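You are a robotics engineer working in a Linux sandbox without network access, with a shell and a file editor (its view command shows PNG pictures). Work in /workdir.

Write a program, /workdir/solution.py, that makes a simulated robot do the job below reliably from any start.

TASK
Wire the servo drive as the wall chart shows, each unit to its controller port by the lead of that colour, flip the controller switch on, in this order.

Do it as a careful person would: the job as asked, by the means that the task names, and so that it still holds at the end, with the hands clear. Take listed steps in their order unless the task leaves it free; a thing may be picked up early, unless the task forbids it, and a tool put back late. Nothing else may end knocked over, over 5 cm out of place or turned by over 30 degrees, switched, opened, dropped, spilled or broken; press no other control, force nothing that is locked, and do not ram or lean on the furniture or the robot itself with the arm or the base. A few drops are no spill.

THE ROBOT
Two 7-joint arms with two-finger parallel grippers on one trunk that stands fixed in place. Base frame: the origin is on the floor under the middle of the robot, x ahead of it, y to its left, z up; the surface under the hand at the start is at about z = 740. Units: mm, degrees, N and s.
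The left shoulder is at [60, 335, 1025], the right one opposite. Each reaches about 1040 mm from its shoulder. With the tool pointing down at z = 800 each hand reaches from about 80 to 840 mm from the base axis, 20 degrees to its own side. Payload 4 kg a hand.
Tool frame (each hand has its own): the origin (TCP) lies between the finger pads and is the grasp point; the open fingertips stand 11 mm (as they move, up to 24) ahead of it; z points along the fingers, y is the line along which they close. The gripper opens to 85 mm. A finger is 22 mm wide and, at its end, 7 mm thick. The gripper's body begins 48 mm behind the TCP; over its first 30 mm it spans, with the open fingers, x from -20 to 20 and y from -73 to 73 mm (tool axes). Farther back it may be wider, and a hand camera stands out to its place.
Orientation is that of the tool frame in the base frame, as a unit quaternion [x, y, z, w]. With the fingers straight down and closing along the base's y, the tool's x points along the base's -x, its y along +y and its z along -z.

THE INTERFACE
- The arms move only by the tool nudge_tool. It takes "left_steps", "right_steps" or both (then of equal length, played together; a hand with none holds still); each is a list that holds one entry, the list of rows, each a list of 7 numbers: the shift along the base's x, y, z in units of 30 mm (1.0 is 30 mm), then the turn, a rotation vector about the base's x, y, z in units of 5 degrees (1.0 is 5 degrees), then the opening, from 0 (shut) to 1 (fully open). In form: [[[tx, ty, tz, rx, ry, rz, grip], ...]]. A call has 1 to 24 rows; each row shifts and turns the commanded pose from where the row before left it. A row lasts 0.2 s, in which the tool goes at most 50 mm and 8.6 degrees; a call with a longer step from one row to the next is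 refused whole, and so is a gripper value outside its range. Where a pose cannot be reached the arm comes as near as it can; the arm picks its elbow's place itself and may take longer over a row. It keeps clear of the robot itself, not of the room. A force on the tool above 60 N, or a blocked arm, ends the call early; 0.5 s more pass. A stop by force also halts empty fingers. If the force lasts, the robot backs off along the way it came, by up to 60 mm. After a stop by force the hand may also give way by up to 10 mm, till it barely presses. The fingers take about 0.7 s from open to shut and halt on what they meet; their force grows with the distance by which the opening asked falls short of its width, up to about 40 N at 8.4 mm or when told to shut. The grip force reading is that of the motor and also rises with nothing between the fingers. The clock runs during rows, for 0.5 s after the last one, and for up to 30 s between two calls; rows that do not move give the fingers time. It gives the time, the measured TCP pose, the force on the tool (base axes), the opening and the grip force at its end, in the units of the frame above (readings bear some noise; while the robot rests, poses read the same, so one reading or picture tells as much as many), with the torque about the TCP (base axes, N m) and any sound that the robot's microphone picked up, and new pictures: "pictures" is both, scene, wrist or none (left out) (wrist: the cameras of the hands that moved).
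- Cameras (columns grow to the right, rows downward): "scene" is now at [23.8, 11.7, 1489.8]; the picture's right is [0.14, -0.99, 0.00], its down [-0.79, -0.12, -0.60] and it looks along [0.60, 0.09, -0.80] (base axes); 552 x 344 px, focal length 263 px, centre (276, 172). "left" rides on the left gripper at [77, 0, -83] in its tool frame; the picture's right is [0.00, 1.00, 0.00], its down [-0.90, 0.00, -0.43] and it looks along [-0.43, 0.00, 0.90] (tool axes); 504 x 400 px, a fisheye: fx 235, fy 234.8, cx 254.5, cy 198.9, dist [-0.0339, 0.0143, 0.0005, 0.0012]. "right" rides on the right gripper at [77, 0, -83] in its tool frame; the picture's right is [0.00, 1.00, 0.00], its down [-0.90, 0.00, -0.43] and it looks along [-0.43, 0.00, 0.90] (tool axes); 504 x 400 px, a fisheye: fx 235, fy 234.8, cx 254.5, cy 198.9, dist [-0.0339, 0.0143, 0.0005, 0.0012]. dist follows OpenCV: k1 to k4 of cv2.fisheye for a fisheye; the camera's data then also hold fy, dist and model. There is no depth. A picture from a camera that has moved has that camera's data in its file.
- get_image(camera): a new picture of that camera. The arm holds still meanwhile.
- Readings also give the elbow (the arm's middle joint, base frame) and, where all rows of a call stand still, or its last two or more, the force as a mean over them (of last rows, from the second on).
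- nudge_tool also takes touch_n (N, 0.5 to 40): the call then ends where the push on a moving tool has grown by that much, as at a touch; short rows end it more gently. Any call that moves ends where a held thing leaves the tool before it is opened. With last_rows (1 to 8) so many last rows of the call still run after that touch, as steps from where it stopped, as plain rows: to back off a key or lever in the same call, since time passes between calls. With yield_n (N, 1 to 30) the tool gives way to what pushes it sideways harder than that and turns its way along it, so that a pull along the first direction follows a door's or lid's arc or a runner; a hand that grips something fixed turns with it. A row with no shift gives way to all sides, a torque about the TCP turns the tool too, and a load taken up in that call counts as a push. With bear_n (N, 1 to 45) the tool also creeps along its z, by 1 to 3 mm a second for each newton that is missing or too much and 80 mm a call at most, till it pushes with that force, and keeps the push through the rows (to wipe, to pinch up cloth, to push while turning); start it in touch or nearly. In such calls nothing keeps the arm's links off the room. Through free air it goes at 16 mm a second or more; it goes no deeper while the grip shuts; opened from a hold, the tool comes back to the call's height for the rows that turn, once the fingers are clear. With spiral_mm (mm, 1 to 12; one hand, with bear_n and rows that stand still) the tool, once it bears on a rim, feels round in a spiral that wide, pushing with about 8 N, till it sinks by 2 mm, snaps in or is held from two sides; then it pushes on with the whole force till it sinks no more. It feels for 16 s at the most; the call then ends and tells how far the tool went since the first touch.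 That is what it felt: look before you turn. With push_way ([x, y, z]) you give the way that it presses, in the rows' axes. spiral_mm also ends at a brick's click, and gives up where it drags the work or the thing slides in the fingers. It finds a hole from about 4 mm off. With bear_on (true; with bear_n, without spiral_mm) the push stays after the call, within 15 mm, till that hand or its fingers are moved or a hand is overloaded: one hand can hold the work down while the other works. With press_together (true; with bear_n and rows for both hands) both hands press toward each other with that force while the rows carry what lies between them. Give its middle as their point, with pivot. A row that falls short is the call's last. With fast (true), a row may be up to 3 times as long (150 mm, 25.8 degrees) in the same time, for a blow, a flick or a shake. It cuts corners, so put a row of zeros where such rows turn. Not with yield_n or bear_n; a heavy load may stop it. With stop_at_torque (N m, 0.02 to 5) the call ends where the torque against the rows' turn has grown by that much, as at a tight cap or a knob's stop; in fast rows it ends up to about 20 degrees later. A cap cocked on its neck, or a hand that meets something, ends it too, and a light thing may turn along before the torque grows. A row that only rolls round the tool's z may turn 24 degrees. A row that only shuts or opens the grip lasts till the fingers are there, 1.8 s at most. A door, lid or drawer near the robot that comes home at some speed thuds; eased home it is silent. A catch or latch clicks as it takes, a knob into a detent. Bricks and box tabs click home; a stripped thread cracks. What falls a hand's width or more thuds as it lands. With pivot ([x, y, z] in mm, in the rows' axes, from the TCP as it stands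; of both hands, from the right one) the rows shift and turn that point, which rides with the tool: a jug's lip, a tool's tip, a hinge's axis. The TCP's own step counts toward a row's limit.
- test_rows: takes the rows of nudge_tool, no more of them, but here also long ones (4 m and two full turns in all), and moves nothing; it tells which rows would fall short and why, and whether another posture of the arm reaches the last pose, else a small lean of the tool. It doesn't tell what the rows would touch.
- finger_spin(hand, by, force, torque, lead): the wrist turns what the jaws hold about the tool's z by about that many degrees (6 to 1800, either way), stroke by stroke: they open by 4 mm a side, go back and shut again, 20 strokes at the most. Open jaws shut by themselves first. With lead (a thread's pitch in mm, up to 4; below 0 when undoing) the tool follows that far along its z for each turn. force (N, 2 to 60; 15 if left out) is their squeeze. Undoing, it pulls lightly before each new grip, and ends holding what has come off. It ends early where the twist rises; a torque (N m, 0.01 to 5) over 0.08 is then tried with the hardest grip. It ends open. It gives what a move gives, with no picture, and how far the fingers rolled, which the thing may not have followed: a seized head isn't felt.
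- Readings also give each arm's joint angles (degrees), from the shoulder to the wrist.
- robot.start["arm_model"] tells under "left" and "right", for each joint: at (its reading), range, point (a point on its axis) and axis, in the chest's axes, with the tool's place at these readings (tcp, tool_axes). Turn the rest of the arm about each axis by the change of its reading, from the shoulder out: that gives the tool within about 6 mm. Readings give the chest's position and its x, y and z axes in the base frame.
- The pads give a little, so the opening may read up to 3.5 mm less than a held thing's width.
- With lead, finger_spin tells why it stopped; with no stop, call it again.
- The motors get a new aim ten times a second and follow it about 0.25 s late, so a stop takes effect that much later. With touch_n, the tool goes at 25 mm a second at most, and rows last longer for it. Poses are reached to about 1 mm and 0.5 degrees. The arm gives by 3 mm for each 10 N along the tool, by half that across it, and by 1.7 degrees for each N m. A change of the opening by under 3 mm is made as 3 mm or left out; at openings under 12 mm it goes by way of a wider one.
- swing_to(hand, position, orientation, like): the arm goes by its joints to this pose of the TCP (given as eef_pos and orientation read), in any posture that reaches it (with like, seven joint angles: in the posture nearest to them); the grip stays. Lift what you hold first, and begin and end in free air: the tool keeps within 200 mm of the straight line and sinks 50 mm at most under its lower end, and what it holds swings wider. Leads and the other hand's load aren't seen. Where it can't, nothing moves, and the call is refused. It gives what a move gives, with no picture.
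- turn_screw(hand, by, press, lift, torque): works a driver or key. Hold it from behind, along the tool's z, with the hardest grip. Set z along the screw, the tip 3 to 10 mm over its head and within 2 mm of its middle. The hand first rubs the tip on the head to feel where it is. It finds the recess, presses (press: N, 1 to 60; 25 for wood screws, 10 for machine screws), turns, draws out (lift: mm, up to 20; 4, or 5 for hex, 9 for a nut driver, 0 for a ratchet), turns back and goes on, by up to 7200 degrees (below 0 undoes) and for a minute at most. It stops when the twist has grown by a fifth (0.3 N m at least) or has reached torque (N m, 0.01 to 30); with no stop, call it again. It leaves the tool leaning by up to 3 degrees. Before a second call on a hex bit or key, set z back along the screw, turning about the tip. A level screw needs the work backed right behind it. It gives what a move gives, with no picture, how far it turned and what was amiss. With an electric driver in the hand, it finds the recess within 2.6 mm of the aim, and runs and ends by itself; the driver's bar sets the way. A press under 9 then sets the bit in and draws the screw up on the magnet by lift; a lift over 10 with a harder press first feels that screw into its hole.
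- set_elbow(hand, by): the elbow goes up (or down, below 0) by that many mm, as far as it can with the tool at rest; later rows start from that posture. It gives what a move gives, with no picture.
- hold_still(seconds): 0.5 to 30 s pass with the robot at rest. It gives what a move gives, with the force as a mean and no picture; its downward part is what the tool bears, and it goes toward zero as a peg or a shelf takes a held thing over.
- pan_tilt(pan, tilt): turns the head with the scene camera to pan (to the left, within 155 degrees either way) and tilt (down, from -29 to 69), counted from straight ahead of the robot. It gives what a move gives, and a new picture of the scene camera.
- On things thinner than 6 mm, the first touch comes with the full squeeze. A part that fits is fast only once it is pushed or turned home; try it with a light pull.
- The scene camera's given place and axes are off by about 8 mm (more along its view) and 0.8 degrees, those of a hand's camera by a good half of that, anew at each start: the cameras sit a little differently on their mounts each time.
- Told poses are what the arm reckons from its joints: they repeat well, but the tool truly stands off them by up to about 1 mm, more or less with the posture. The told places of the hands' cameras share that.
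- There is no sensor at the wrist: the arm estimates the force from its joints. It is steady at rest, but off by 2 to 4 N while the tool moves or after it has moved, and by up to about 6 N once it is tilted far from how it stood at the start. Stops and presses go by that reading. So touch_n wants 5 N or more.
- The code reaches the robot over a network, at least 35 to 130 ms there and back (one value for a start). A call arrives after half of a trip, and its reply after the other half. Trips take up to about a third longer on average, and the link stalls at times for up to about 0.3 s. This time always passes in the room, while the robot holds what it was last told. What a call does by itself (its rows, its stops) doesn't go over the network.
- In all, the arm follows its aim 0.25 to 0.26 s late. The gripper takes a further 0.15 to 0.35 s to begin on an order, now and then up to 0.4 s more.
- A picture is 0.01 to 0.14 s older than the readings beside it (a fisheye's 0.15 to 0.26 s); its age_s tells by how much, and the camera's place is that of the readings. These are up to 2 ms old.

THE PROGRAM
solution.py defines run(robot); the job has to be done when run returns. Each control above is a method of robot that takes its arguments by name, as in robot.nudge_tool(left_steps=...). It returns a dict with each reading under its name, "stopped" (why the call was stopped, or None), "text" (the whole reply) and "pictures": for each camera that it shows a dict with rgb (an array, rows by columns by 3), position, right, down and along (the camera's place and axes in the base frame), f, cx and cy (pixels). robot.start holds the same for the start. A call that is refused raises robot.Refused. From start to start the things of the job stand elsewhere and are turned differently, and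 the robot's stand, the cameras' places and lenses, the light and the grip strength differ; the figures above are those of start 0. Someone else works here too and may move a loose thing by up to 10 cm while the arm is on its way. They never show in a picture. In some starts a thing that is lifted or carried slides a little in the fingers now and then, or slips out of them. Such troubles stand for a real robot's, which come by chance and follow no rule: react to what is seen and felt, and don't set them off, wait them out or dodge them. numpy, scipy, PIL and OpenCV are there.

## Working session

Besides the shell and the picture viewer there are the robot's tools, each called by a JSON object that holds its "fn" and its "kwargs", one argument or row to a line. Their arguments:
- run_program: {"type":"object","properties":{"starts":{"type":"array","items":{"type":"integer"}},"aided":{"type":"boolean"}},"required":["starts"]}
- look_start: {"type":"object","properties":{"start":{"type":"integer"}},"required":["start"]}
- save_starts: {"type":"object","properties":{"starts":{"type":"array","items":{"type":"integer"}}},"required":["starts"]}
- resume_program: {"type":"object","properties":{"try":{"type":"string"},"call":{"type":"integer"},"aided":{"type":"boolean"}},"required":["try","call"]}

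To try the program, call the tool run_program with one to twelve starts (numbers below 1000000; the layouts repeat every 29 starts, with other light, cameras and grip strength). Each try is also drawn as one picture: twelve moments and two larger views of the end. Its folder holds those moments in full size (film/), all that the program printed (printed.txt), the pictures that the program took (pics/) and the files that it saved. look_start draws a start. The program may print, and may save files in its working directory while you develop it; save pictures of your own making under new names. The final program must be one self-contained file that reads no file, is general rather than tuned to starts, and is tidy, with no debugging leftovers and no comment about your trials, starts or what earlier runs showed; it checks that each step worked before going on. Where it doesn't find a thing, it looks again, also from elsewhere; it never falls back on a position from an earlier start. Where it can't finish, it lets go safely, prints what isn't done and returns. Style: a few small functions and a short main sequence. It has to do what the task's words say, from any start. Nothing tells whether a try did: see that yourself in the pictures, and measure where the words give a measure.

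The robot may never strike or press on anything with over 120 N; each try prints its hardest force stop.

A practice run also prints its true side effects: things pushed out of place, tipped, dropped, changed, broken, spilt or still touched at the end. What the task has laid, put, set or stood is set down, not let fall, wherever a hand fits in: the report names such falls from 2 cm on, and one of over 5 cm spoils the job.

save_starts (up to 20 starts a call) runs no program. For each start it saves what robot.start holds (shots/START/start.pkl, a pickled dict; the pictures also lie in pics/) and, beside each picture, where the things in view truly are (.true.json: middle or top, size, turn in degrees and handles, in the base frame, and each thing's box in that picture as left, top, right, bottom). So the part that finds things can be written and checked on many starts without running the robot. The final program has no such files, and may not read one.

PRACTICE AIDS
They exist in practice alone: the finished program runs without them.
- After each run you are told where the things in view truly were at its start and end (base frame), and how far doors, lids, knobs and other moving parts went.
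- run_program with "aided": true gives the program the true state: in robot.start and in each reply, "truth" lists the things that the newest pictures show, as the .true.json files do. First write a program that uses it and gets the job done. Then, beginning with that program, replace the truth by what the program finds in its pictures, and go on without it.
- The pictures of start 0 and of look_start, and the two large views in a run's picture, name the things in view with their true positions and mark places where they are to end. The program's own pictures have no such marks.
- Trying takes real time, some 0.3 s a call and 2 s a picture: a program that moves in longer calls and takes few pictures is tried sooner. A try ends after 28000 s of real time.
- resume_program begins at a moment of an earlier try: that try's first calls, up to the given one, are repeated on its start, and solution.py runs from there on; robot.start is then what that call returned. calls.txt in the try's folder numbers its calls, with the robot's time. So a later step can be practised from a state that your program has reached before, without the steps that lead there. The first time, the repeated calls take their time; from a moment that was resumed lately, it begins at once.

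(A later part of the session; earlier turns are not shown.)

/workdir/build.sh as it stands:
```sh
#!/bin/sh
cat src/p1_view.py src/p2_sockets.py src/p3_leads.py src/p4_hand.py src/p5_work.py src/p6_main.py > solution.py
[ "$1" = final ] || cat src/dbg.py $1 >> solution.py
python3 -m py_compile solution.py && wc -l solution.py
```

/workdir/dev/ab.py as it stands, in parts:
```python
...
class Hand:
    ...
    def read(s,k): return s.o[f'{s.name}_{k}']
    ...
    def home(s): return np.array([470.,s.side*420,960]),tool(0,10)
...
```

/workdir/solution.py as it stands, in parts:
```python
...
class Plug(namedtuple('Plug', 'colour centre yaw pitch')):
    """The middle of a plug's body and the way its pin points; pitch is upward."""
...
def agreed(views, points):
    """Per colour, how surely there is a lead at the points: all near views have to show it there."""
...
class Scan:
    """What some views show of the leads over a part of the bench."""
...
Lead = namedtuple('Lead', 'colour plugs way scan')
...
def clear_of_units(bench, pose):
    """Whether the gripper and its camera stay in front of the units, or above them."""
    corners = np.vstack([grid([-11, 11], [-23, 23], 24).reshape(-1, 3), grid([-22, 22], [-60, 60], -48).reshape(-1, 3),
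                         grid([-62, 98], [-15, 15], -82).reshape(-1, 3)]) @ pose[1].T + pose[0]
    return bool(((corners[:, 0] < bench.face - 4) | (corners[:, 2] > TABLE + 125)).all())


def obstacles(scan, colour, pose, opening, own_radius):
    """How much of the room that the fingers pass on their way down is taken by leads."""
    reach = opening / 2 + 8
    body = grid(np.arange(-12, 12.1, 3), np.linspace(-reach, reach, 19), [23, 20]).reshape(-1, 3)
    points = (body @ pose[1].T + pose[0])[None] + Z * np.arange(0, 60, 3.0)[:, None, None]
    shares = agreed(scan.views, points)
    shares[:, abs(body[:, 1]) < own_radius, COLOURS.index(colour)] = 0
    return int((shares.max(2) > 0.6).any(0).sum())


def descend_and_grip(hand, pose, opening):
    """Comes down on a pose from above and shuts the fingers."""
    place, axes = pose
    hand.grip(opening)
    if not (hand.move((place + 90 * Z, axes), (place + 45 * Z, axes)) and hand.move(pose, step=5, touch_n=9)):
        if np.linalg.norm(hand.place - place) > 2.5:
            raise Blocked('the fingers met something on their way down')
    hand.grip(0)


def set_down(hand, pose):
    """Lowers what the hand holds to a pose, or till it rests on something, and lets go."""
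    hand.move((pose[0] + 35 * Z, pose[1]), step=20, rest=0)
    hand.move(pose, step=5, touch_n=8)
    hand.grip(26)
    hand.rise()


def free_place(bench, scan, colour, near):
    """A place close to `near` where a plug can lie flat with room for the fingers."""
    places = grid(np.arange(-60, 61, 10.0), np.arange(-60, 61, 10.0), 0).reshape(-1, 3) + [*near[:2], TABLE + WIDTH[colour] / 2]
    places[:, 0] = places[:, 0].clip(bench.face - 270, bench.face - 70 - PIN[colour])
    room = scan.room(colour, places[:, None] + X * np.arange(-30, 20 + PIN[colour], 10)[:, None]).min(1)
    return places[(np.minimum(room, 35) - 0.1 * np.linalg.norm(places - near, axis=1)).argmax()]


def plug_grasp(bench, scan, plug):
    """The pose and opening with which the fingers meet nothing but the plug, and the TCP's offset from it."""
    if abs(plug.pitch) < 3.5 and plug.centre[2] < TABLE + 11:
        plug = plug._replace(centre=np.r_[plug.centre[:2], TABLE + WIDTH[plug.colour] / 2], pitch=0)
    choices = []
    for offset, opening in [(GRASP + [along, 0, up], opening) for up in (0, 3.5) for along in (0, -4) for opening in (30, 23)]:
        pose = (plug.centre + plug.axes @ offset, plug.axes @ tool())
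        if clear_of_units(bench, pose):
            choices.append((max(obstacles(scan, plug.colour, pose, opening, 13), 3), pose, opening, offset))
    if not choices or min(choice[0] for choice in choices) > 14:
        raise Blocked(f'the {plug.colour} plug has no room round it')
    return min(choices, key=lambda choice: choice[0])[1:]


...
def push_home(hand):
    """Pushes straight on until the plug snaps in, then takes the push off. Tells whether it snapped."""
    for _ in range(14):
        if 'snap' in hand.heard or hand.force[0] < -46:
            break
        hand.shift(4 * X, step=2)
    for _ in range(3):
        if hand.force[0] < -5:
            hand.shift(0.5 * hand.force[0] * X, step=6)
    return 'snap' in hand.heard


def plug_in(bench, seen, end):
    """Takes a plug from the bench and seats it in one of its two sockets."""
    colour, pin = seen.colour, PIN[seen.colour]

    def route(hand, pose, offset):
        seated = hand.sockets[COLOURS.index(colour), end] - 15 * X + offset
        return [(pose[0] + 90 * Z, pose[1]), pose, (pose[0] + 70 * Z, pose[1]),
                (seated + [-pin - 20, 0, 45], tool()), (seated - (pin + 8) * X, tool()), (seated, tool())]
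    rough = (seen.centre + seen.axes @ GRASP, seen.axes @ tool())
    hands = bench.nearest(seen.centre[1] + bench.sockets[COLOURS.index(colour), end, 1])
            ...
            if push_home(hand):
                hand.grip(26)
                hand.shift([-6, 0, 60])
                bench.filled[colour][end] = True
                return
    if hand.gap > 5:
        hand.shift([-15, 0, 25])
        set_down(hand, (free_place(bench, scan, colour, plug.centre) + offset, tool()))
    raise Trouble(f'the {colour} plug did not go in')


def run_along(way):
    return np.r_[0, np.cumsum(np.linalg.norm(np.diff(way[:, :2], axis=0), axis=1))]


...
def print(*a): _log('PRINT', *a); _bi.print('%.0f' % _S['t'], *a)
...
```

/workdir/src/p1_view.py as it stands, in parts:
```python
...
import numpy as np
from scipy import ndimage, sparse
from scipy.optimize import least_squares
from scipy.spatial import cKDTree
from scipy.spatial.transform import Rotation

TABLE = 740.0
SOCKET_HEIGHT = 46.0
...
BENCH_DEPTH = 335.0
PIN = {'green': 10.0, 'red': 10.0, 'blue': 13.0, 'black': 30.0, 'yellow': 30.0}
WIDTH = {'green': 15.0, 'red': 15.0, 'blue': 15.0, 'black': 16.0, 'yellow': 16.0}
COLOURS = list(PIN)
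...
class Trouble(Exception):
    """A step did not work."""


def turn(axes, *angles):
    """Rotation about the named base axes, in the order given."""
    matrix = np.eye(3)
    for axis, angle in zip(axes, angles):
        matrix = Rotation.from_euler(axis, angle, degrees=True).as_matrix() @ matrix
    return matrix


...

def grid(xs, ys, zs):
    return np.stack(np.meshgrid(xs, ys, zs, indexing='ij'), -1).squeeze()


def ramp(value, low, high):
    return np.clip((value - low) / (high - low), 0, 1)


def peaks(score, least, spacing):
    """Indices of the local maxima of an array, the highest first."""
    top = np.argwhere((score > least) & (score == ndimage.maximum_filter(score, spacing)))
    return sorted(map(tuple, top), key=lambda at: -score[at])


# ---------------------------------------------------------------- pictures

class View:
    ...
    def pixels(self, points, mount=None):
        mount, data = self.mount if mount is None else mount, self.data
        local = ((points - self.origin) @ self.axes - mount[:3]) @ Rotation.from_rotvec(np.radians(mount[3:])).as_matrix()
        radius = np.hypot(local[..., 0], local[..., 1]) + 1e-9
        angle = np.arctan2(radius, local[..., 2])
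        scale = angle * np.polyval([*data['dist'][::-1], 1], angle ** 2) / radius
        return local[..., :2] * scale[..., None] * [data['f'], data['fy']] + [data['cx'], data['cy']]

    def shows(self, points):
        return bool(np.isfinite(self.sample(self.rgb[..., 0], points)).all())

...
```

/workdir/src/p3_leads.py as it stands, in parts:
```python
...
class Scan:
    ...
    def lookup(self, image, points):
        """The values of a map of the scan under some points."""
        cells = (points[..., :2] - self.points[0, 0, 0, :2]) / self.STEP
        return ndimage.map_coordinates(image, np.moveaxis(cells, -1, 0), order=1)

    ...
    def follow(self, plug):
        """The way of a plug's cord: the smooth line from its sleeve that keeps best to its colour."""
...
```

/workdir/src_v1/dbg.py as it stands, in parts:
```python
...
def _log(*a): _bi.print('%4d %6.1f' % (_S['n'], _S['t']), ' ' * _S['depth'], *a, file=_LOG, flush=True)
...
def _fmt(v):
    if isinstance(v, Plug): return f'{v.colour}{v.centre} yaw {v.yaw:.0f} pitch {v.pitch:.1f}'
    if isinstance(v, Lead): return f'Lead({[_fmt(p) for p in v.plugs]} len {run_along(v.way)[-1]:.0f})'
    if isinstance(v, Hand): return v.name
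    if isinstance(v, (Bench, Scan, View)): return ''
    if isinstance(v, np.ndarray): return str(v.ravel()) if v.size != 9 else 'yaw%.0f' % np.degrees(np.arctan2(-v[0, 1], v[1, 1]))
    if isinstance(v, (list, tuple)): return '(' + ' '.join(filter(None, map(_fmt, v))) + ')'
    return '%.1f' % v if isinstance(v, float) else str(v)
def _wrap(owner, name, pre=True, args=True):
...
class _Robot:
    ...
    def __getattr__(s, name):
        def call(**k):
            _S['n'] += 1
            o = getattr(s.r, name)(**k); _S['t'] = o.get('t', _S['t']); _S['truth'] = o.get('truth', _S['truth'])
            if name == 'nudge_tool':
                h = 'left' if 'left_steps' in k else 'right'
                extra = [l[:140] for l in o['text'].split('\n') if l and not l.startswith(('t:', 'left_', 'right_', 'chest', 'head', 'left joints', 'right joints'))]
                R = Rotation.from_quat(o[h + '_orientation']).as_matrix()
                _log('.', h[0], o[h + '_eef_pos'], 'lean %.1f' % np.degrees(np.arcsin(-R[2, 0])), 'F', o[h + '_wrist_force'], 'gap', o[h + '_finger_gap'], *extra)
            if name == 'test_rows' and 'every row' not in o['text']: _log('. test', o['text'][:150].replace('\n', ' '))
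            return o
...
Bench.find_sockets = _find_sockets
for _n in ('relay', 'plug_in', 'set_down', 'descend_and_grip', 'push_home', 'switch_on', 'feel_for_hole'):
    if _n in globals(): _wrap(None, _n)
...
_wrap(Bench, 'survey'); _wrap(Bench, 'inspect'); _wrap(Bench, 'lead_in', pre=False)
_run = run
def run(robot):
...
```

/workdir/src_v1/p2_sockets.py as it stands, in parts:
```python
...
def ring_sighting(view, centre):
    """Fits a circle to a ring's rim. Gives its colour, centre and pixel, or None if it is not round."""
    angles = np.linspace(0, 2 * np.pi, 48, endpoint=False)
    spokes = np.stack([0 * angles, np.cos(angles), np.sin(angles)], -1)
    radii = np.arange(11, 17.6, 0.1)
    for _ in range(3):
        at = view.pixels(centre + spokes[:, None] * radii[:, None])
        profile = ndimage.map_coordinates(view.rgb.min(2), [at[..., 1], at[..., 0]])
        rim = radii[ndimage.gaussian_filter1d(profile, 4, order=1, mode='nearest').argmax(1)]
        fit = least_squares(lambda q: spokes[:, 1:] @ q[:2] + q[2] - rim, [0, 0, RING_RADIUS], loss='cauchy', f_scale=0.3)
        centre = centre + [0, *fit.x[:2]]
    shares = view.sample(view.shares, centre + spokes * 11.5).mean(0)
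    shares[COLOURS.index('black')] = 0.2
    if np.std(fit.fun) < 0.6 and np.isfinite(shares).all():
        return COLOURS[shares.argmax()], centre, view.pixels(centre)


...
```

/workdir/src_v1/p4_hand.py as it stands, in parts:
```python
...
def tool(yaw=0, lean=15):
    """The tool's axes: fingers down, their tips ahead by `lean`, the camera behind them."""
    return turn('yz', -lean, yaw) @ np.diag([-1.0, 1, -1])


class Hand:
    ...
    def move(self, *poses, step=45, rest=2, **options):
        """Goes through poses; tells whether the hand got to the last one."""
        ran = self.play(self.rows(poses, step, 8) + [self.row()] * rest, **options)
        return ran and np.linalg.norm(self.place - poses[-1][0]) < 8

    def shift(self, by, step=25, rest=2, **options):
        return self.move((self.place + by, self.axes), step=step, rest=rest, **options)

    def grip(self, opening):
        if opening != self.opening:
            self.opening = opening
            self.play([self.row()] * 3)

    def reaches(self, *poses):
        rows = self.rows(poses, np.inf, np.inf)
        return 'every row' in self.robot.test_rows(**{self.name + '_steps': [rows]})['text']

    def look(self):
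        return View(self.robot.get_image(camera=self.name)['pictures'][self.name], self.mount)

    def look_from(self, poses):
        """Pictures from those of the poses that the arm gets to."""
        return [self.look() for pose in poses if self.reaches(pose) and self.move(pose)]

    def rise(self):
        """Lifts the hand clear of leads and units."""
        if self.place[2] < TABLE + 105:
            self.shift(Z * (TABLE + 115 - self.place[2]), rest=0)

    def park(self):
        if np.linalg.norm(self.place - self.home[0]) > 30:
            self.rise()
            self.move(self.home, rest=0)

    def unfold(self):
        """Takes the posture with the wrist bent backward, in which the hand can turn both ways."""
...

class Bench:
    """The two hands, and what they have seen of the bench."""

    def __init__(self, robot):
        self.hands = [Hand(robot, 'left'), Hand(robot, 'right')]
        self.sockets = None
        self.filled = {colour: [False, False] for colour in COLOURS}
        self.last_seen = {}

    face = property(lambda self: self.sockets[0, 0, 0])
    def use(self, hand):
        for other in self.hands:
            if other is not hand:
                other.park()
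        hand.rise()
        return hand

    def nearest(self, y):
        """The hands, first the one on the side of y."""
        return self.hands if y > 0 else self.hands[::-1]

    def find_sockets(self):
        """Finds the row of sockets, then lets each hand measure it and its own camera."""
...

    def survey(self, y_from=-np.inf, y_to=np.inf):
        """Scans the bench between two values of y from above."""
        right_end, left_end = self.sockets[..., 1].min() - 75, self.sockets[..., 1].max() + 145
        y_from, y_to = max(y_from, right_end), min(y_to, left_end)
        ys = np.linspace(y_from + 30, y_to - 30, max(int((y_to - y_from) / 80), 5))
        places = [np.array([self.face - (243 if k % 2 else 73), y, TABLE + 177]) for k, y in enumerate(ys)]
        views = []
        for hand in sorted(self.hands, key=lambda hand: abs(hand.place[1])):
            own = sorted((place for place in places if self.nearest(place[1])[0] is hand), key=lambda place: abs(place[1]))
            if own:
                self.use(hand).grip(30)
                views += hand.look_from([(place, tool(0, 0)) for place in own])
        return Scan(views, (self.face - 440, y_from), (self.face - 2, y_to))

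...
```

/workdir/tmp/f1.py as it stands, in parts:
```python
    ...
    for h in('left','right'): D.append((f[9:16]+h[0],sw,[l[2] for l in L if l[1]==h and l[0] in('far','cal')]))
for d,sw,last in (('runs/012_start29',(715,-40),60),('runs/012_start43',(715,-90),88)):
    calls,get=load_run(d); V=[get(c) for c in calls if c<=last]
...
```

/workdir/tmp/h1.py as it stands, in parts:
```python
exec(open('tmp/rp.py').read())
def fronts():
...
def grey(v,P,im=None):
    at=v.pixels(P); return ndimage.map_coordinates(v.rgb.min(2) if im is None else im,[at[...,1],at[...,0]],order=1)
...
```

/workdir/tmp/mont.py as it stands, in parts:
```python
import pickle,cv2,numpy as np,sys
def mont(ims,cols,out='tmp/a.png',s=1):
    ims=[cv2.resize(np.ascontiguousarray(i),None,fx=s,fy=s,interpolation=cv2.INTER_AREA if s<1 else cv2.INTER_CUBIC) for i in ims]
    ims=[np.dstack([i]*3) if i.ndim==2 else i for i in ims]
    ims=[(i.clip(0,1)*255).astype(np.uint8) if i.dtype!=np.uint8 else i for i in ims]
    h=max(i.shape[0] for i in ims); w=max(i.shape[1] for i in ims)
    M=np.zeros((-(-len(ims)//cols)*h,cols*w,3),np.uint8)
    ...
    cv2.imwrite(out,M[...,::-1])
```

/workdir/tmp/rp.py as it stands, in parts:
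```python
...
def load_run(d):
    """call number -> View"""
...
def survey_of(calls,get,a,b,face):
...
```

```bash
cd /workdir && cat src_v1/p1_view.py src_v1/p4_hand.py > solution.py && cat >> solution.py <<'E'

def run(robot):
    b = Bench(robot)
    print(robot.start['chest position'])
    for h in b.hands: h.unfold()
    for h in b.hands:
        for y in (-140, -90, -40, 10, 60):
            out = ''
            for tilt in (0, 5, 10, 15):
                p = np.array([715., y, 869]) - X * 18 * np.sin(np.radians(tilt))
                A = lambda yaw: turn('y', -tilt) @ tool(yaw, 0)
                out += 'Y' if h.reaches((p + 40 * Z, A(0)), (p, A(0)), (p, A(-45)), (p, A(-92)), (p + 30 * Z, A(-92))) else '-'
            out += ' '
            for lean in (15, 30):
                P = lambda yaw, up=0: (np.array([715., y, 851 + up]) - 18 * tool(yaw, lean)[:, 2], tool(yaw, lean))
                out += 'Y' if h.reaches(P(0, 40), P(0), P(-45), P(-92), P(-92, 30)) else '-'
            print(h.name, y, out)
    h = b.hands[0]
    for x in (400, 500, 570, 640):
        row = []
        for yaw in (-150, -120, -90, -45, 0, 45, 90, 120, 150):
            far = None
            for y in range(300, -400, -50):
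                p = np.array([x, y, 768.])
                if h.reaches((p + 90 * Z, tool(yaw / 2)), (p + 90 * Z, tool(yaw)), (p, tool(yaw))): far = y
                elif far is not None: break
            row.append(far)
        print(x, row)
E
echo ok
```

```text
ok
```

{"fn": "run_program", "kwargs": {
  "starts": [0],
  "aided": true
}}

```text
start 0: the program ran to its end; ended at 91 s after 456 calls; force stops 0; side effects: none; picture: runs/013_start0/film.png
truly, at the start (base frame, mm): black lead middle [460.0, -147.0, 745.0]; black plug middle [588.0, -84.0, 748.0], turned -86.0 degrees; black plug middle [597.0, -192.0, 748.0], turned -89.0 degrees; yellow lead middle [444.0, 310.0, 743.0]; yellow plug middle [587.0, 309.0, 748.0], turned -113.0 degrees; yellow plug middle [544.0, 207.0, 748.0], turned -113.0 degrees; blue lead middle [437.0, -3.0, 744.0]; blue plug middle [513.0, 112.0, 748.0], turned -55.0 degrees; blue plug middle [570.0, 16.0, 747.0], turned -59.0 degrees; green lead middle [493.0, -141.0, 743.0]; green plug middle [625.0, -134.0, 747.0], turned -111.0 degrees; green plug middle [587.0, -238.0, 747.0], turned -110.0 degrees; red lead middle [481.0, 15.0, 744.0]; red plug middle [606.0, 74.0, 747.0], turned -89.0 degrees; red plug middle [600.0, -40.0, 747.0], turned -84.0 degrees; controller switch middle [715.0, -40.0, 848.0], turned to 0.0 degrees (shut 0.0, open 90.0)
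truly, at the end (base frame, mm): black lead middle [460.0, -147.0, 745.0]; black plug middle [588.0, -84.0, 748.0], turned -86.0 degrees; black plug middle [597.0, -192.0, 748.0], turned -89.0 degrees; yellow lead middle [444.0, 310.0, 743.0]; yellow plug middle [587.0, 309.0, 748.0], turned -113.0 degrees; yellow plug middle [544.0, 207.0, 748.0], turned -113.0 degrees; blue lead middle [437.0, -3.0, 744.0]; blue plug middle [513.0, 112.0, 748.0], turned -55.0 degrees; blue plug middle [570.0, 16.0, 747.0], turned -59.0 degrees; green lead middle [493.0, -141.0, 743.0]; green plug middle [625.0, -134.0, 747.0], turned -111.0 degrees; green plug middle [587.0, -238.0, 747.0], turned -110.0 degrees; red lead middle [481.0, 15.0, 744.0]; red plug middle [606.0, 74.0, 747.0], turned -89.0 degrees; red plug middle [600.0, -40.0, 747.0], turned -84.0 degrees; controller switch middle [715.0, -40.0, 848.0], turned to 0.0 degrees (shut 0.0, open 90.0)
truly, parts that move: controller switch turns from 0 (shut) to 90 (open) degrees: 0 at the start, 0 to 0 on the way, 0 at the end
[-0.0, -0.2, 1024.7]
left -140 ---- --
left -90 ---Y -Y
left -40 --YY YY
left 10 -YYY YY
left 60 YYYY YY
right -140 YYYY Y-
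right -90 YYYY --
right -40 -YYY --
right 10 -YYY --
right 60 --YY --
400 [-300, -350, -350, -350, -300, -250, -200, -100, 200]
500 [-200, -250, -300, -300, -250, -200, -150, -100, 200]
570 [-150, -200, -250, -250, -250, -150, -100, -50, 150]
640 [0, -100, -150, -200, -150, -100, 0, 50, 100]
```

```bash
cd /workdir && python3 - <<'E'
import re
s=open('src/p1_view.py').read()
s=s.replace("from scipy import ndimage, sparse\n","from scipy import ndimage\n").replace("from scipy.spatial import cKDTree\n","")
s=s.replace('''    def shows(self, points):''','''    def grey(self, points):
        """How light the picture is where the points appear."""
        return ndimage.map_coordinates(self.rgb.min(2), np.moveaxis(self.pixels(points), -1, 0)[::-1], order=1)

    def shows(self, points):''')
s=s.replace('''def grid(xs, ys, zs):''','''def bearing(vector):
    return np.degrees(np.arctan2(vector[1], vector[0]))


def grid(xs, ys, zs):''')
open('src/p1_view.py','w').write(s)
s=open('src/p2_sockets.py').read()
s=s.replace('''        at = view.pixels(centre + spokes[:, None] * radii[:, None])
        profile = ndimage.map_coordinates(view.rgb.min(2), [at[..., 1], at[..., 0]])
''','''        profile = view.grey(centre + spokes[:, None] * radii[:, None])
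''')
s+='''

def find_hole(view, socket, square):
    """The middle of a socket's dark hole, or None if it is hidden."""
    across, up = np.meshgrid(*2 * [np.arange(-8, 8.1, 0.25)], indexing='ij')
    radius = np.hypot(across, up)
    pattern = ramp(np.maximum(abs(across) / 6, abs(up) / 4) if square else radius / 2.9, 0.8, 1.2).astype(np.float32)
    plane = socket + grid(0, *2 * [np.arange(-15, 15.1, 0.25)])
    score = cv2.matchTemplate(view.grey(plane), pattern, cv2.TM_CCOEFF_NORMED, mask=np.float32(radius < 8))
    if score.max() > 0.7:
        return plane[tuple(np.add(peaks(score, 0.7, 1)[0], len(radius) // 2))]


def finger_offset(view, place, axes, gap):
    """How far to the left of their told place a view shows the fingers: the line that mirrors their light edges."""
    middles, outward = np.arange(-5, 5.01, 0.1), np.arange(0, 9, 0.1)
    edges = []
    for side in (-1, 1):
        across = middles[:, None, None] + side * (gap / 2 + outward[:, None])
        profile = view.grey(place + np.stack(np.broadcast_arrays(11, across, np.arange(-4, 9.0)), -1) @ axes.T).mean(2)
        edges.append(np.maximum(np.gradient(profile, axis=1) * np.sign(4 - outward), 0))
    return middles[(edges[0] * edges[1]).sum(1).argmax()]
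'''
open('src/p2_sockets.py','w').write(s)

s=open('src/p4_hand.py').read()
a=s.index("class Bench:")
head=s[:a]
bench=s[a:]
bench=bench.replace('''        self.sockets = None
        self.filled = {colour: [False, False] for colour in COLOURS}
        self.last_seen = {}
''','''        self.sockets = self.scan = None
        self.seats = {colour: [None, None] for colour in COLOURS}
''').replace('''"""The two hands, and what they have seen of the bench."""''','''"""The two hands, and what they have seen. A seat is the hand and pose with which a plug snapped in."""''')
a=bench.index("    def survey(")
bench=bench[:a]+'''    def survey(self):
        """The scan of the whole bench from above; a new one if anything has been handled since the last."""
        if self.scan is None:
            right_end, left_end = self.sockets[..., 1].min() - 75, self.sockets[..., 1].max() + 145
            ys = np.linspace(right_end + 30, left_end - 30, 11)
            places = [np.array([self.face - (243 if k % 2 else 73), y, TABLE + 177]) for k, y in enumerate(ys)]
            views = []
            for hand in sorted(self.hands, key=lambda hand: abs(hand.place[1])):
                own = sorted((place for place in places if self.nearest(place[1])[0] is hand), key=lambda place: abs(place[1]))
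                self.use(hand).grip(30)
                views += hand.look_from([(place, tool(0, 0)) for place in own])
            self.scan = Scan(views, (self.face - 440, right_end), (self.face - 2, left_end))
        return self.scan

    def inspect(self, hand, point):
        """Scans the surroundings of a point from near by."""
        self.use(hand).grip(30)
        poses = [(point + [0, 65 * hand.side, 105], tool()), (point + [0, -65 * hand.side, 105], tool()), (point + [45, 0, 110], tool(0, 0))]
        poses = [(np.array([min(x, self.face - 45), y, max(z, TABLE + 110)]), axes) for (x, y, z), axes in poses]
        views = hand.look_from(poses)
        if len(views) < 3:
            views += hand.look_from([(place + [-25, 110 * hand.side, 20], axes) for place, axes in poses[1:]])
        if len(views) < 2:
            raise Blocked('no near view could be had')
        return Scan(views, point - 90, np.minimum(point + 90, [self.face - 2, np.inf, np.inf]))

    def loose_plugs(self, colour):
        """The plugs of a lead that are seen lying about, the right one first."""
        sockets = self.sockets[COLOURS.index(colour)]
        plugs = [plug for plug in self.survey().plugs(colour) if np.linalg.norm(sockets - 20 * X - plug.centre, axis=1).min() > 20]
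        return sorted(plugs[:self.seats[colour].count(None)], key=lambda plug: plug.centre[1])
'''
open('src/p4_hand.py','w').write(head+bench)
s=open('src/p1_view.py').read()
s=s.replace('''    """A step did not work."""
''','''    """A step did not work."""


class Blocked(Trouble):
    """A plug cannot be taken as it lies."""


class TooFar(Trouble):
    """No hand reaches both a plug and where it has to go."""
''')
open('src/p1_view.py','w').write(s)
E
cat > src/p5_work.py <<'E'


# ---------------------------------------------------------------- handling

GRASP = np.array([-7.0, 0, 20])
SPOTS = [(0, 0), (0, 2.2), (0, -2.2), (0, 4.4), (0, -4.4), (0, 0), (2, 1.2), (-2, 1.2), (2, -1.2), (-2, -1.2), (0, 6.6), (0, -6.6)]


def holding(centre, offset, axes=np.eye(3)):
    """The hand's pose for a plug at `centre` that is held at `offset` from its middle."""
    return centre + axes @ offset, axes @ tool()


def raised(pose, height):
    return pose[0] + height * Z, pose[1]


def clear_of_units(bench, pose):
    """Whether the gripper and its camera stay in front of the units, or above them."""
    corners = np.vstack([grid([-11, 11], [-23, 23], 24).reshape(-1, 3), grid([-22, 22], [-60, 60], -48).reshape(-1, 3),
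                         grid([-62, 98], [-15, 15], -82).reshape(-1, 3)]) @ pose[1].T + pose[0]
    return bool(((corners[:, 0] < bench.face - 4) | (corners[:, 2] > TABLE + 125)).all())


def obstacles(scan, colour, pose, opening, own_radius):
    """How much of the room that the fingers pass on their way down is taken by leads."""
    reach = opening / 2 + 8
    body = grid(np.arange(-12, 12.1, 3), np.linspace(-reach, reach, 19), [23, 20]).reshape(-1, 3)
    points = (body @ pose[1].T + pose[0])[None] + Z * np.arange(0, 60, 3.0)[:, None, None]
    shares = agreed(scan.views, points)
    shares[:, abs(body[:, 1]) < own_radius, COLOURS.index(colour)] = 0
    return int((shares.max(2) > 0.6).any(0).sum())


def descend_and_grip(hand, pose, opening):
    """Comes down on a pose from above and shuts the fingers."""
    hand.grip(opening)
    if hand.move(raised(pose, 90), raised(pose, 45)):
        hand.move(pose, step=5, touch_n=9)
    if np.linalg.norm(hand.place - pose[0]) > 3.5:
        raise Blocked('the fingers met something on their way down')
    hand.grip(0)


def let_go(hand):
    hand.grip(26)
    hand.shift([-4, 0, 50], rest=0)


def set_down(hand, pose):
    """Lowers what the hand holds to a pose, or till it rests on something, and lets go."""
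    if hand.gap > 2:
        hand.move(raised(pose, 30), step=25, rest=0, touch_n=20)
        hand.move((np.r_[hand.place[:2], pose[0][2]], hand.axes), step=5, touch_n=8)
    let_go(hand)


def free_place(bench, scan, colour, near):
    """A place close to `near` where a plug can lie flat with room for the fingers."""
    x = np.clip(near[0], bench.face - 200, bench.face - 100 - PIN[colour])
    places = grid(x + np.arange(-40, 41, 10), near[1] + np.arange(-10, 31, 10), TABLE + WIDTH[colour] / 2).reshape(-1, 3)
    room = scan.room(colour, places[:, None] + X * np.arange(-30, 20 + PIN[colour], 10)[:, None]).min(1)
    return places[(np.minimum(room, 30) - 0.1 * np.linalg.norm(places[:, :2] - near[:2], axis=1)).argmax()]


def plug_grasp(bench, scan, plug, leeway):
    """The offset from a plug and the opening with which the fingers meet nothing else."""
    offsets = [GRASP + [along, 0, up] for up in (0, 3.5) for along in (0, -4)]
    choices = [(max(obstacles(scan, plug.colour, pose, opening, 13), 3), offset, opening)
               for offset in offsets for opening in (30, 23) if clear_of_units(bench, pose := holding(plug.centre, offset, plug.axes))]
    if not choices or min(choice[0] for choice in choices) > leeway:
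        raise Blocked(f'the {plug.colour} plug has no room round it')
    return min(choices, key=lambda choice: choice[0])[1:]


def take(bench, seen, stops, leeway):
    """Lifts a plug with a hand that can take it on through `stops`. Gives that hand and its offset from the plug."""
    def lift(plug, offset):
        place = np.array([min(plug.centre[0], bench.face - 40 - PIN[plug.colour]), plug.centre[1], TABLE + 85])
        return holding(place, offset, turn('z', plug.yaw))
    grasp, hands = holding(seen.centre, GRASP, seen.axes), bench.nearest(seen.centre[1] + stops[-1][1])
    route = [raised(grasp, 90), grasp, lift(seen, GRASP), *(holding(stop, GRASP) for stop in stops)]
    hand = next((hand for hand in hands if hand.reaches(*route)), None)
    if hand is None:
        raise TooFar(f'no hand can carry the {seen.colour} plug all the way')
    scan = bench.inspect(hand, seen.centre)
    plug = next((plug for plug in scan.plugs(seen.colour) if np.linalg.norm(plug.centre - seen.centre) < 25), None)
    if plug is None:
        raise Trouble(f'the {seen.colour} plug is not where it was seen')
    if abs(plug.pitch) < 3.5 and plug.centre[2] < TABLE + 11:
        plug = plug._replace(centre=np.r_[plug.centre[:2], TABLE + WIDTH[plug.colour] / 2], pitch=0)
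    offset, opening = plug_grasp(bench, scan, plug, leeway)
    descend_and_grip(hand, holding(plug.centre, offset, plug.axes), opening)
    if not -2 < hand.gap - WIDTH[plug.colour] < 3.5:
        hand.grip(opening)
        raise Blocked(f'the fingers did not close on the {plug.colour} plug alone')
    carry(bench, hand, plug, offset, [lift(plug, offset)])
    return hand, offset


def put_back(bench, hand, plug, offset):
    """Lays the held plug down a little way back toward where it lay."""
    here = hand.place - hand.axes @ offset
    back = plug.centre - here
    place = free_place(bench, bench.scan, plug.colour, here + back * min(1, 70 / np.linalg.norm(back)))
    set_down(hand, holding(place, offset))


def carry(bench, hand, plug, offset, poses):
    """Takes the held plug through some poses; if its cord is caught, lays it down instead."""
    if not hand.move(*poses, step=25, touch_n=14):
        put_back(bench, hand, plug, offset)
        raise Trouble(f'the {plug.colour} plug was held back or lost on the way')


def lay(bench, plug, near, leeway, via=()):
    """Lays a plug down near a place, pointing at the sockets."""
    place = free_place(bench, bench.scan, plug.colour, near)
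    stops = [*via, place + 70 * Z]
    hand, offset = take(bench, plug, [*stops, place], leeway)
    carry(bench, hand, plug, offset, [holding(stop, offset) for stop in stops])
    set_down(hand, holding(place, offset))


def fish(bench, colour, way):
    """Draws a plug into the open by its cord, whose way begins at that plug, and turns it toward the sockets."""
    choices = []
    for k in range(1, 36):
        ahead = (way[k - 1] - way[k + 1]) * [1, 1, 0]
        pose = (np.r_[way[k, :2], max(way[k, 2] + 17, TABLE + 24.5)], tool((bearing(ahead) + 90) % 180 - 90, 0))
        seen = bench.scan.lookup(bench.scan.plan[..., COLOURS.index(colour)], way[k - 1:k + 2]).mean() > 0.5
        if seen and way[k, 0] > bench.face - BENCH_DEPTH + 15 and clear_of_units(bench, pose):
            choices.append((obstacles(bench.scan, colour, pose, 17, 8) + 0.3 * k, pose, ahead / np.linalg.norm(ahead)))
    for _, (place, axes), ahead in sorted(choices, key=lambda choice: choice[0])[:6]:
        goal = place - 65 * ahead
        if goal[0] < bench.face - 290:
            goal = place + 65 * ahead
        goal = np.array([min(goal[0], bench.face - 110), goal[1], TABLE + 26])
        route = [(place + 8 * Z, axes), (goal + 15 * Z, turn('z', -np.clip(bearing(ahead), -60, 60)) @ axes)]
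        for hand in bench.nearest(place[1]):
            if hand.reaches((place + 90 * Z, axes), (place, axes), *route):
                descend_and_grip(bench.use(hand), (place, axes), 17)
                hand.move(*route, step=10, touch_n=14)
                hand.move((np.r_[hand.place[:2], goal[2]], hand.axes), step=5, touch_n=8)
                return let_go(hand)
    raise Trouble(f'the {colour} cord cannot be taken')


def aim(hand, socket, colour):
    """The socket, set as far to the side as the hand's camera shows its hole to be from the fingers."""
    for _ in range(2):
        view = hand.look()
        hole = find_hole(view, socket, colour == 'blue')
        if hole is None:
            break
        socket = np.array([socket[0], hole[1] - finger_offset(view, hand.place, hand.axes, hand.gap), socket[2]])
        if abs(socket[1] - hand.place[1]) < 1.5:
            break
        hand.shift((socket[1] - hand.place[1]) * Y)
    return socket


def push_home(hand, force):
    """Pushes straight on until the plug snaps in, then takes the push off. Tells whether it snapped."""
    for _ in range(14):
        if 'snap' in hand.heard or hand.force[0] < -force:
            break
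        hand.shift(4 * X, step=2, rest=1)
    for _ in range(3):
        if hand.force[0] < -5:
            hand.shift(0.5 * hand.force[0] * X, step=6, rest=1)
    return 'snap' in hand.heard


def insert(hand, seated, pin):
    """Touches the socket at spot after spot, and pushes where the pin goes in. Tells whether the plug snapped home."""
    hand.heard, depths, pushes = '', [], 0
    for across, up in SPOTS:
        front = (seated + [-pin - 7, across, up], tool())
        hand.move(front, step=10, rest=1)
        hand.move(front, rest=1)
        hand.shift((pin + 13) * X, step=2, touch_n=10)
        depth = hand.place[0] - (seated[0] - pin)
        if depth > min(depths, default=-1.5) + 4 or 'snap' in hand.heard:
            pushes += 1
            if push_home(hand, 46):
                return True
        depths.append(depth)
        hand.shift((front[0][0] - 3 - hand.place[0]) * X, step=8, rest=0)
        if pushes == 2 or hand.gap < 5:
            break
    return False


def plug_in(bench, plug, end, leeway):
    """Takes a plug from the bench and seats it in one of its two sockets."""
    colour, pin = plug.colour, PIN[plug.colour]
    approach = np.array([[-35 - pin, 0, 45], [-29 - pin, 0, 0], [-10, 0, 0]])
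    hand, offset = take(bench, plug, bench.sockets[COLOURS.index(colour), end] + approach, leeway)
    socket = np.r_[hand.sockets[COLOURS.index(colour), end, :2], TABLE + SOCKET_HEIGHT]
    carry(bench, hand, plug, offset, [holding(socket + by, offset) for by in approach[:2]])
    if not insert(hand, aim(hand, socket, colour) - 15 * X + offset, pin):
        put_back(bench, hand, plug, offset)
        raise Trouble(f'the {colour} plug did not go in')
    bench.seats[colour][end] = hand, (hand.place, hand.axes)
    let_go(hand)


def still_seated(bench, hand, pose):
    """Grips a plug where it snapped in and presses on it. Tells whether it is there, and home."""
    for _ in range(6):
        descend_and_grip(bench.use(hand), pose, 26)
        there, hand.heard = hand.gap > 12, ''
        if there:
            push_home(hand, 25)
        firm = hand.place[0] < pose[0][0] + 2.5
        let_go(hand)
        if firm or not there:
            return there
    return False


def find_knob(bench):
    """The middle of the controller's red switch knob, and the angle between its bar and x."""
    ports = bench.sockets[[COLOURS.index('red'), COLOURS.index('green')], 1].mean(0)
    hand = bench.use(bench.nearest(ports[1])[0])
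    views = hand.look_from([(np.r_[ports[:2], TABLE] + [-25, hand.side * by, 215], tool(0, 25)) for by in (130, 60, -10, -80)])
    if len(views) > 1:
        points = grid(ports[0] + np.arange(2, 70.0), ports[1] + np.arange(-70, 70.0), TABLE + 116)
        knob = points[agreed(views, points)[..., COLOURS.index('red')] > 0.5]
        if len(knob) > 100:
            spread = np.cov(knob[:, :2].T)
            return knob.mean(0), abs(bearing([spread[0, 0] - spread[1, 1], 2 * spread[0, 1]])) / 2
    raise Trouble('the switch was not found')


def turn_knob(bench, knob, angle):
    """Grips the knob's bar from above and turns it clockwise to its stop."""
    for tilt, hand in [(tilt, hand) for tilt in (0, 5, 10) for hand in bench.nearest(knob[1])]:
        poses = [(knob + turn('y', -tilt) @ [0, 0, 18] - 5 * Z, turn('y', -tilt) @ tool(yaw, 0)) for yaw in (-angle, -90)]
        if hand.reaches(raised(poses[0], 70), *poses, raised(poses[1], 70)):
            bench.use(hand).grip(30)
            if hand.move(raised(poses[0], 70), raised(poses[0], 35)) and hand.move(poses[0], step=5, touch_n=9):
                hand.grip(0)
                hand.move(poses[1], stop_at_torque=1.5)
                hand.grip(30)
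            return hand.shift(65 * Z)
    raise Trouble('the switch is out of reach')
E
cat > src/p6_main.py <<'E'


# ---------------------------------------------------------------- the job

def handle(bench, plug, step, *arguments):
    """Does a step with a plug. One that cannot be taken for it is brought to the middle, or fished out."""
    try:
        try:
            step(bench, plug, *arguments)
        except TooFar:
            lay(bench, plug, [bench.face - 170, 0], 20)
    except (Blocked, TooFar) as trouble:
        print(trouble)
        fish(bench, plug.colour, bench.scan.follow(plug))


def attempts(bench, count, step, colour):
    """Repeats a step, each time after a new look, until it tells that nothing is left to do."""
    for attempt in range(count):
        try:
            if step(bench, colour, attempt):
                return
        except Trouble as trouble:
            print(trouble)
        bench.scan = None


def put_aside(bench, colour, attempt):
    """Moves a lead to the left, plug by plug, if the bows of the leads wired before it would come down on it."""
    earlier, plugs = COLOURS[:COLOURS.index(colour)], bench.loose_plugs(colour)
    edge = bench.sockets[:len(earlier), :, 1].max()
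    if all(y > edge + 25 - 0.3 * max(bench.face - 100 - x, 0) for x, y, _ in (plug.centre for plug in plugs)) and attempt == 0:
        return True
    line = max([edge] + [plug.centre[1] for other in earlier for plug in bench.loose_plugs(other)]) + 40
    line = min(line, bench.sockets[..., 1].max() - 50)
    if all(plug.centre[1] > line - 20 for plug in plugs):
        return True
    right, left = plugs[0], plugs[-1]
    if len(plugs) == 2 and left.centre[1] < line + 70 or len(plugs) == 1 and side_of(bench, left) == 1:
        through = [np.array([bench.face - 170, bench.sockets[..., 1].max() + 100, TABLE + 85])]
        handle(bench, left, lay, left.centre * X + (line + 110) * Y, 14 + 6 * attempt, through if right.centre[1] < edge - 90 and colour == 'black' else [])
    else:
        handle(bench, right, lay, left.centre * X + line * Y, 14 + 6 * attempt)


def side_of(bench, plug):
    """0 for the right plug of a lead, 1 for the left: told by the way its cord bends."""
    bearings = np.unwrap([plug.yaw + 180, *bearing(np.diff(bench.scan.follow(plug), axis=0).T)], period=360)
    return int(bearings[-8:].mean() > 180)


def wire(bench, colour, attempt):
    """Seats the next plug of a lead: the one with which the lead neither crosses itself nor is dragged far."""
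    seats, sockets = bench.seats[colour], bench.sockets[COLOURS.index(colour)]
    if all(seats):
        return True
    plugs = bench.loose_plugs(colour)
    if not plugs:
        if not any(seats):
            raise Trouble(f'the {colour} lead was not found')
        return fish(bench, colour, bench.scan.follow(Plug(colour, sockets[1 - seats.index(None)] - 15 * X, 0, 0))[::-1])
    if len(plugs) == 2:
        right, left = (plug.centre for plug in plugs)
        costs = [np.linalg.norm(sockets[0] - left) + 500 * (sockets[0, 1] > left[1] - 45),
                 np.linalg.norm(sockets[1] - right) + 500 * (sockets[1, 1] < right[1] + 45)]
        end = np.argsort(costs)[attempt % 3 // 2]
    else:
        end = seats.index(None) if any(seats) else side_of(bench, plugs[0])
    handle(bench, plugs[end % len(plugs)], plug_in, end, 14 + 6 * attempt)


def check_seats(bench):
    """Presses on each plug once more, and forgets the seats of those that have come out."""
    for hand in bench.hands:
        for seats in bench.seats.values():
            for end, seat in enumerate(seats):
                if seat and seat[0] is hand and not still_seated(bench, *seat):
                    seats[end] = bench.scan = None


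def switch_on(bench):
    for _ in range(4):
        knob, angle = find_knob(bench)
        if angle > 75:
            return
        turn_knob(bench, knob, angle)
    raise Trouble('the switch did not turn')


def do_job(bench):
    for hand in bench.hands:
        hand.unfold()
    bench.find_sockets()
    for colour in COLOURS[:0:-1]:
        attempts(bench, 6, put_aside, colour)
    for _ in range(2):
        for colour in COLOURS:
            attempts(bench, 7, wire, colour)
        check_seats(bench)
        if all(map(all, bench.seats.values())):
            return switch_on(bench)
    raise Trouble('not all leads could be wired')


def run(robot):
    bench = Bench(robot)
    try:
        do_job(bench)
    except (Trouble, robot.Refused) as trouble:
        unwired = [colour for colour, seats in bench.seats.items() if not all(seats)]
        print(f'Not done: {trouble}. Leads not wired: {", ".join(unwired) or "none"}. The switch is not on.')
    for hand in bench.hands:
        hand.grip(30)
        hand.park()
E
python3 - <<'E'
s=open('/workdir/src/dbg.py').read()
s=s.replace("""    if isinstance(v, Lead): return f'Lead({[_fmt(p) for p in v.plugs]} len {run_along(v.way)[-1]:.0f})'\n""","")
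s=s.replace("""    if isinstance(v, np.ndarray): return""","""    if isinstance(v, np.ndarray) and v.size > 12: return 'way%s..%s' % (v[0], v[-1])
    if callable(v): return v.__name__
    if isinstance(v, np.ndarray): return""")
a=s.index("for _n in ('relay'"); b=s.index("_run = run")
s=s[:a]+'''for _n in ('lay', 'plug_in', 'fish', 'put_back', 'descend_and_grip', 'insert', 'turn_knob', 'check_seats'): _wrap(None, _n)
for _n in ('plug_grasp', 'find_knob', 'still_seated', 'aim', 'finger_offset', 'push_home', 'side_of'): _wrap(None, _n, pre=False)
_wrap(Bench, 'inspect')
_sv = Bench.survey
def _survey(s):
    if s.scan is None:
        n = _S['n']; _sv(s)
        _log('SURVEY', n, _S['n'], ' | '.join(c + ' ' + ' '.join('%.0f,%.0f,%.0f/%.0f' % (p.centre[0] - s.face, p.centre[1] - s.sockets[:2, 1, 1].mean(), p.centre[2] - TABLE, p.yaw) for p in s.loose_plugs(c)) for c in COLOURS if not all(s.seats[c])))
    return s.scan
Bench.survey = _survey
'''+s[b:]
open('/workdir/src/dbg.py','w').write(s)
E
./build.sh && python3 -m pyflakes solution.py 2>&1 | head
```

```text
946 solution.py
python3.13: No module named pyflakes
```

```bash
cd /workdir && python3 - <<'E'
s=open('src/p5_work.py').read()
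s=s.replace("""    here = hand.place - hand.axes @ offset
    back = plug.centre - here
""","""    hand.rise()
    here = hand.place - offset
    back = plug.centre - here
""")
s=s.replace("plug.centre[1], TABLE + 85])\n        return holding","plug.centre[1], TABLE + 88])\n        return holding")
s=s.replace("hand.shift([-4, 0, 50], rest=0)","hand.shift([-10, 0, 55], rest=0)")
s=s.replace("hand, (hand.place, hand.axes)\n","hand, (hand.place - 2 * X, hand.axes)\n")
s=s.replace("""        descend_and_grip(bench.use(hand), pose, 26)
        there,""","""        try:
            descend_and_grip(bench.use(hand), pose, 26)
        except Blocked:
            hand.grip(0)
        there,""")
open('src/p5_work.py','w').write(s)
s=open('src/p6_main.py').read()
s=s.replace("through if right.centre[1] < edge - 90 and colour == 'black' else []","through if right.centre[1] < line - 200 else []").replace("left.centre[1] < line + 70","left.centre[1] < line + 55")
open('src/p6_main.py','w').write(s)
E
./build.sh
cat > tmp/mock.py <<'E'
# dry run of the control flow: a kinematic stand-in robot, pictures replayed from run 012
exec(open('tmp/rp.py').read())
calls,get=load_run('runs/012_start43')
class R:
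    class Refused(Exception): pass
    def __init__(s):
        s.st={h+k:v for h in('left','right') for k,v in(('_eef_pos',[420,0,1000]),('_orientation',Rotation.from_matrix(tool()).as_quat()),('_wrist_force',[0,0,0]),('_finger_gap',85))}
        s.st.update(text='heard: snap',stopped=None); s.start=dict(s.st)
    def nudge_tool(s,**k):
        for h in('left','right'):
            for r in k.get(h+'_steps',[[]])[0]:
                assert np.linalg.norm(r[:3])*30<=50 and np.linalg.norm(r[3:6])*5<=8.6 and 0<=r[6]<=1,r
                s.st[h+'_eef_pos']=np.add(s.st[h+'_eef_pos'],np.multiply(r[:3],30)); s.st[h+'_orientation']=(Rotation.from_rotvec(np.multiply(r[3:6],5),degrees=True)*Rotation.from_quat(s.st[h+'_orientation'])).as_quat(); s.st[h+'_finger_gap']=max(r[6]*85,15)
        return dict(s.st)
    def test_rows(s,**k): return {'text':'every row'}
    def get_image(s,camera): return {'pictures':{camera:get(calls[0]).data}}
b=Bench(R())
ys=np.array([-321.9,-71.5,-402.3,-112.,-216.5,-31.5,48.7,169.2,8.4,304.5]).reshape(5,2)
b.sockets=np.stack([0*ys+684,ys,0*ys+786],-1)
for h in b.hands: h.sockets=b.sockets
S=survey_of(calls,get,88,124,684)
def sv(s): s.scan=S; return S
Bench.survey=sv; Bench.inspect=lambda s,h,p:S
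for c in COLOURS[:0:-1]: print(c,put_aside(b,c,0))
for c in COLOURS[:2]:
    for a in range(2): print(c,wire(b,c,a))
p=b.loose_plugs('blue'); print([side_of(b,q) for q in p]); fish(b,'blue',S.follow(p[0])); put_back(b,b.hands[0],p[0],GRASP)
check_seats(b); turn_knob(b,np.array([716,-90,856.]),3)
try: switch_on(b)
except Trouble as t: print(t)
E
time python3 tmp/mock.py
```

```text
950 solution.py
yellow True
black None
blue True
red None
green None
green None
red None
red None
[0, 1]
the switch was not found
real	0m7.411s
user	0m7.490s
sys	0m0.311s
```

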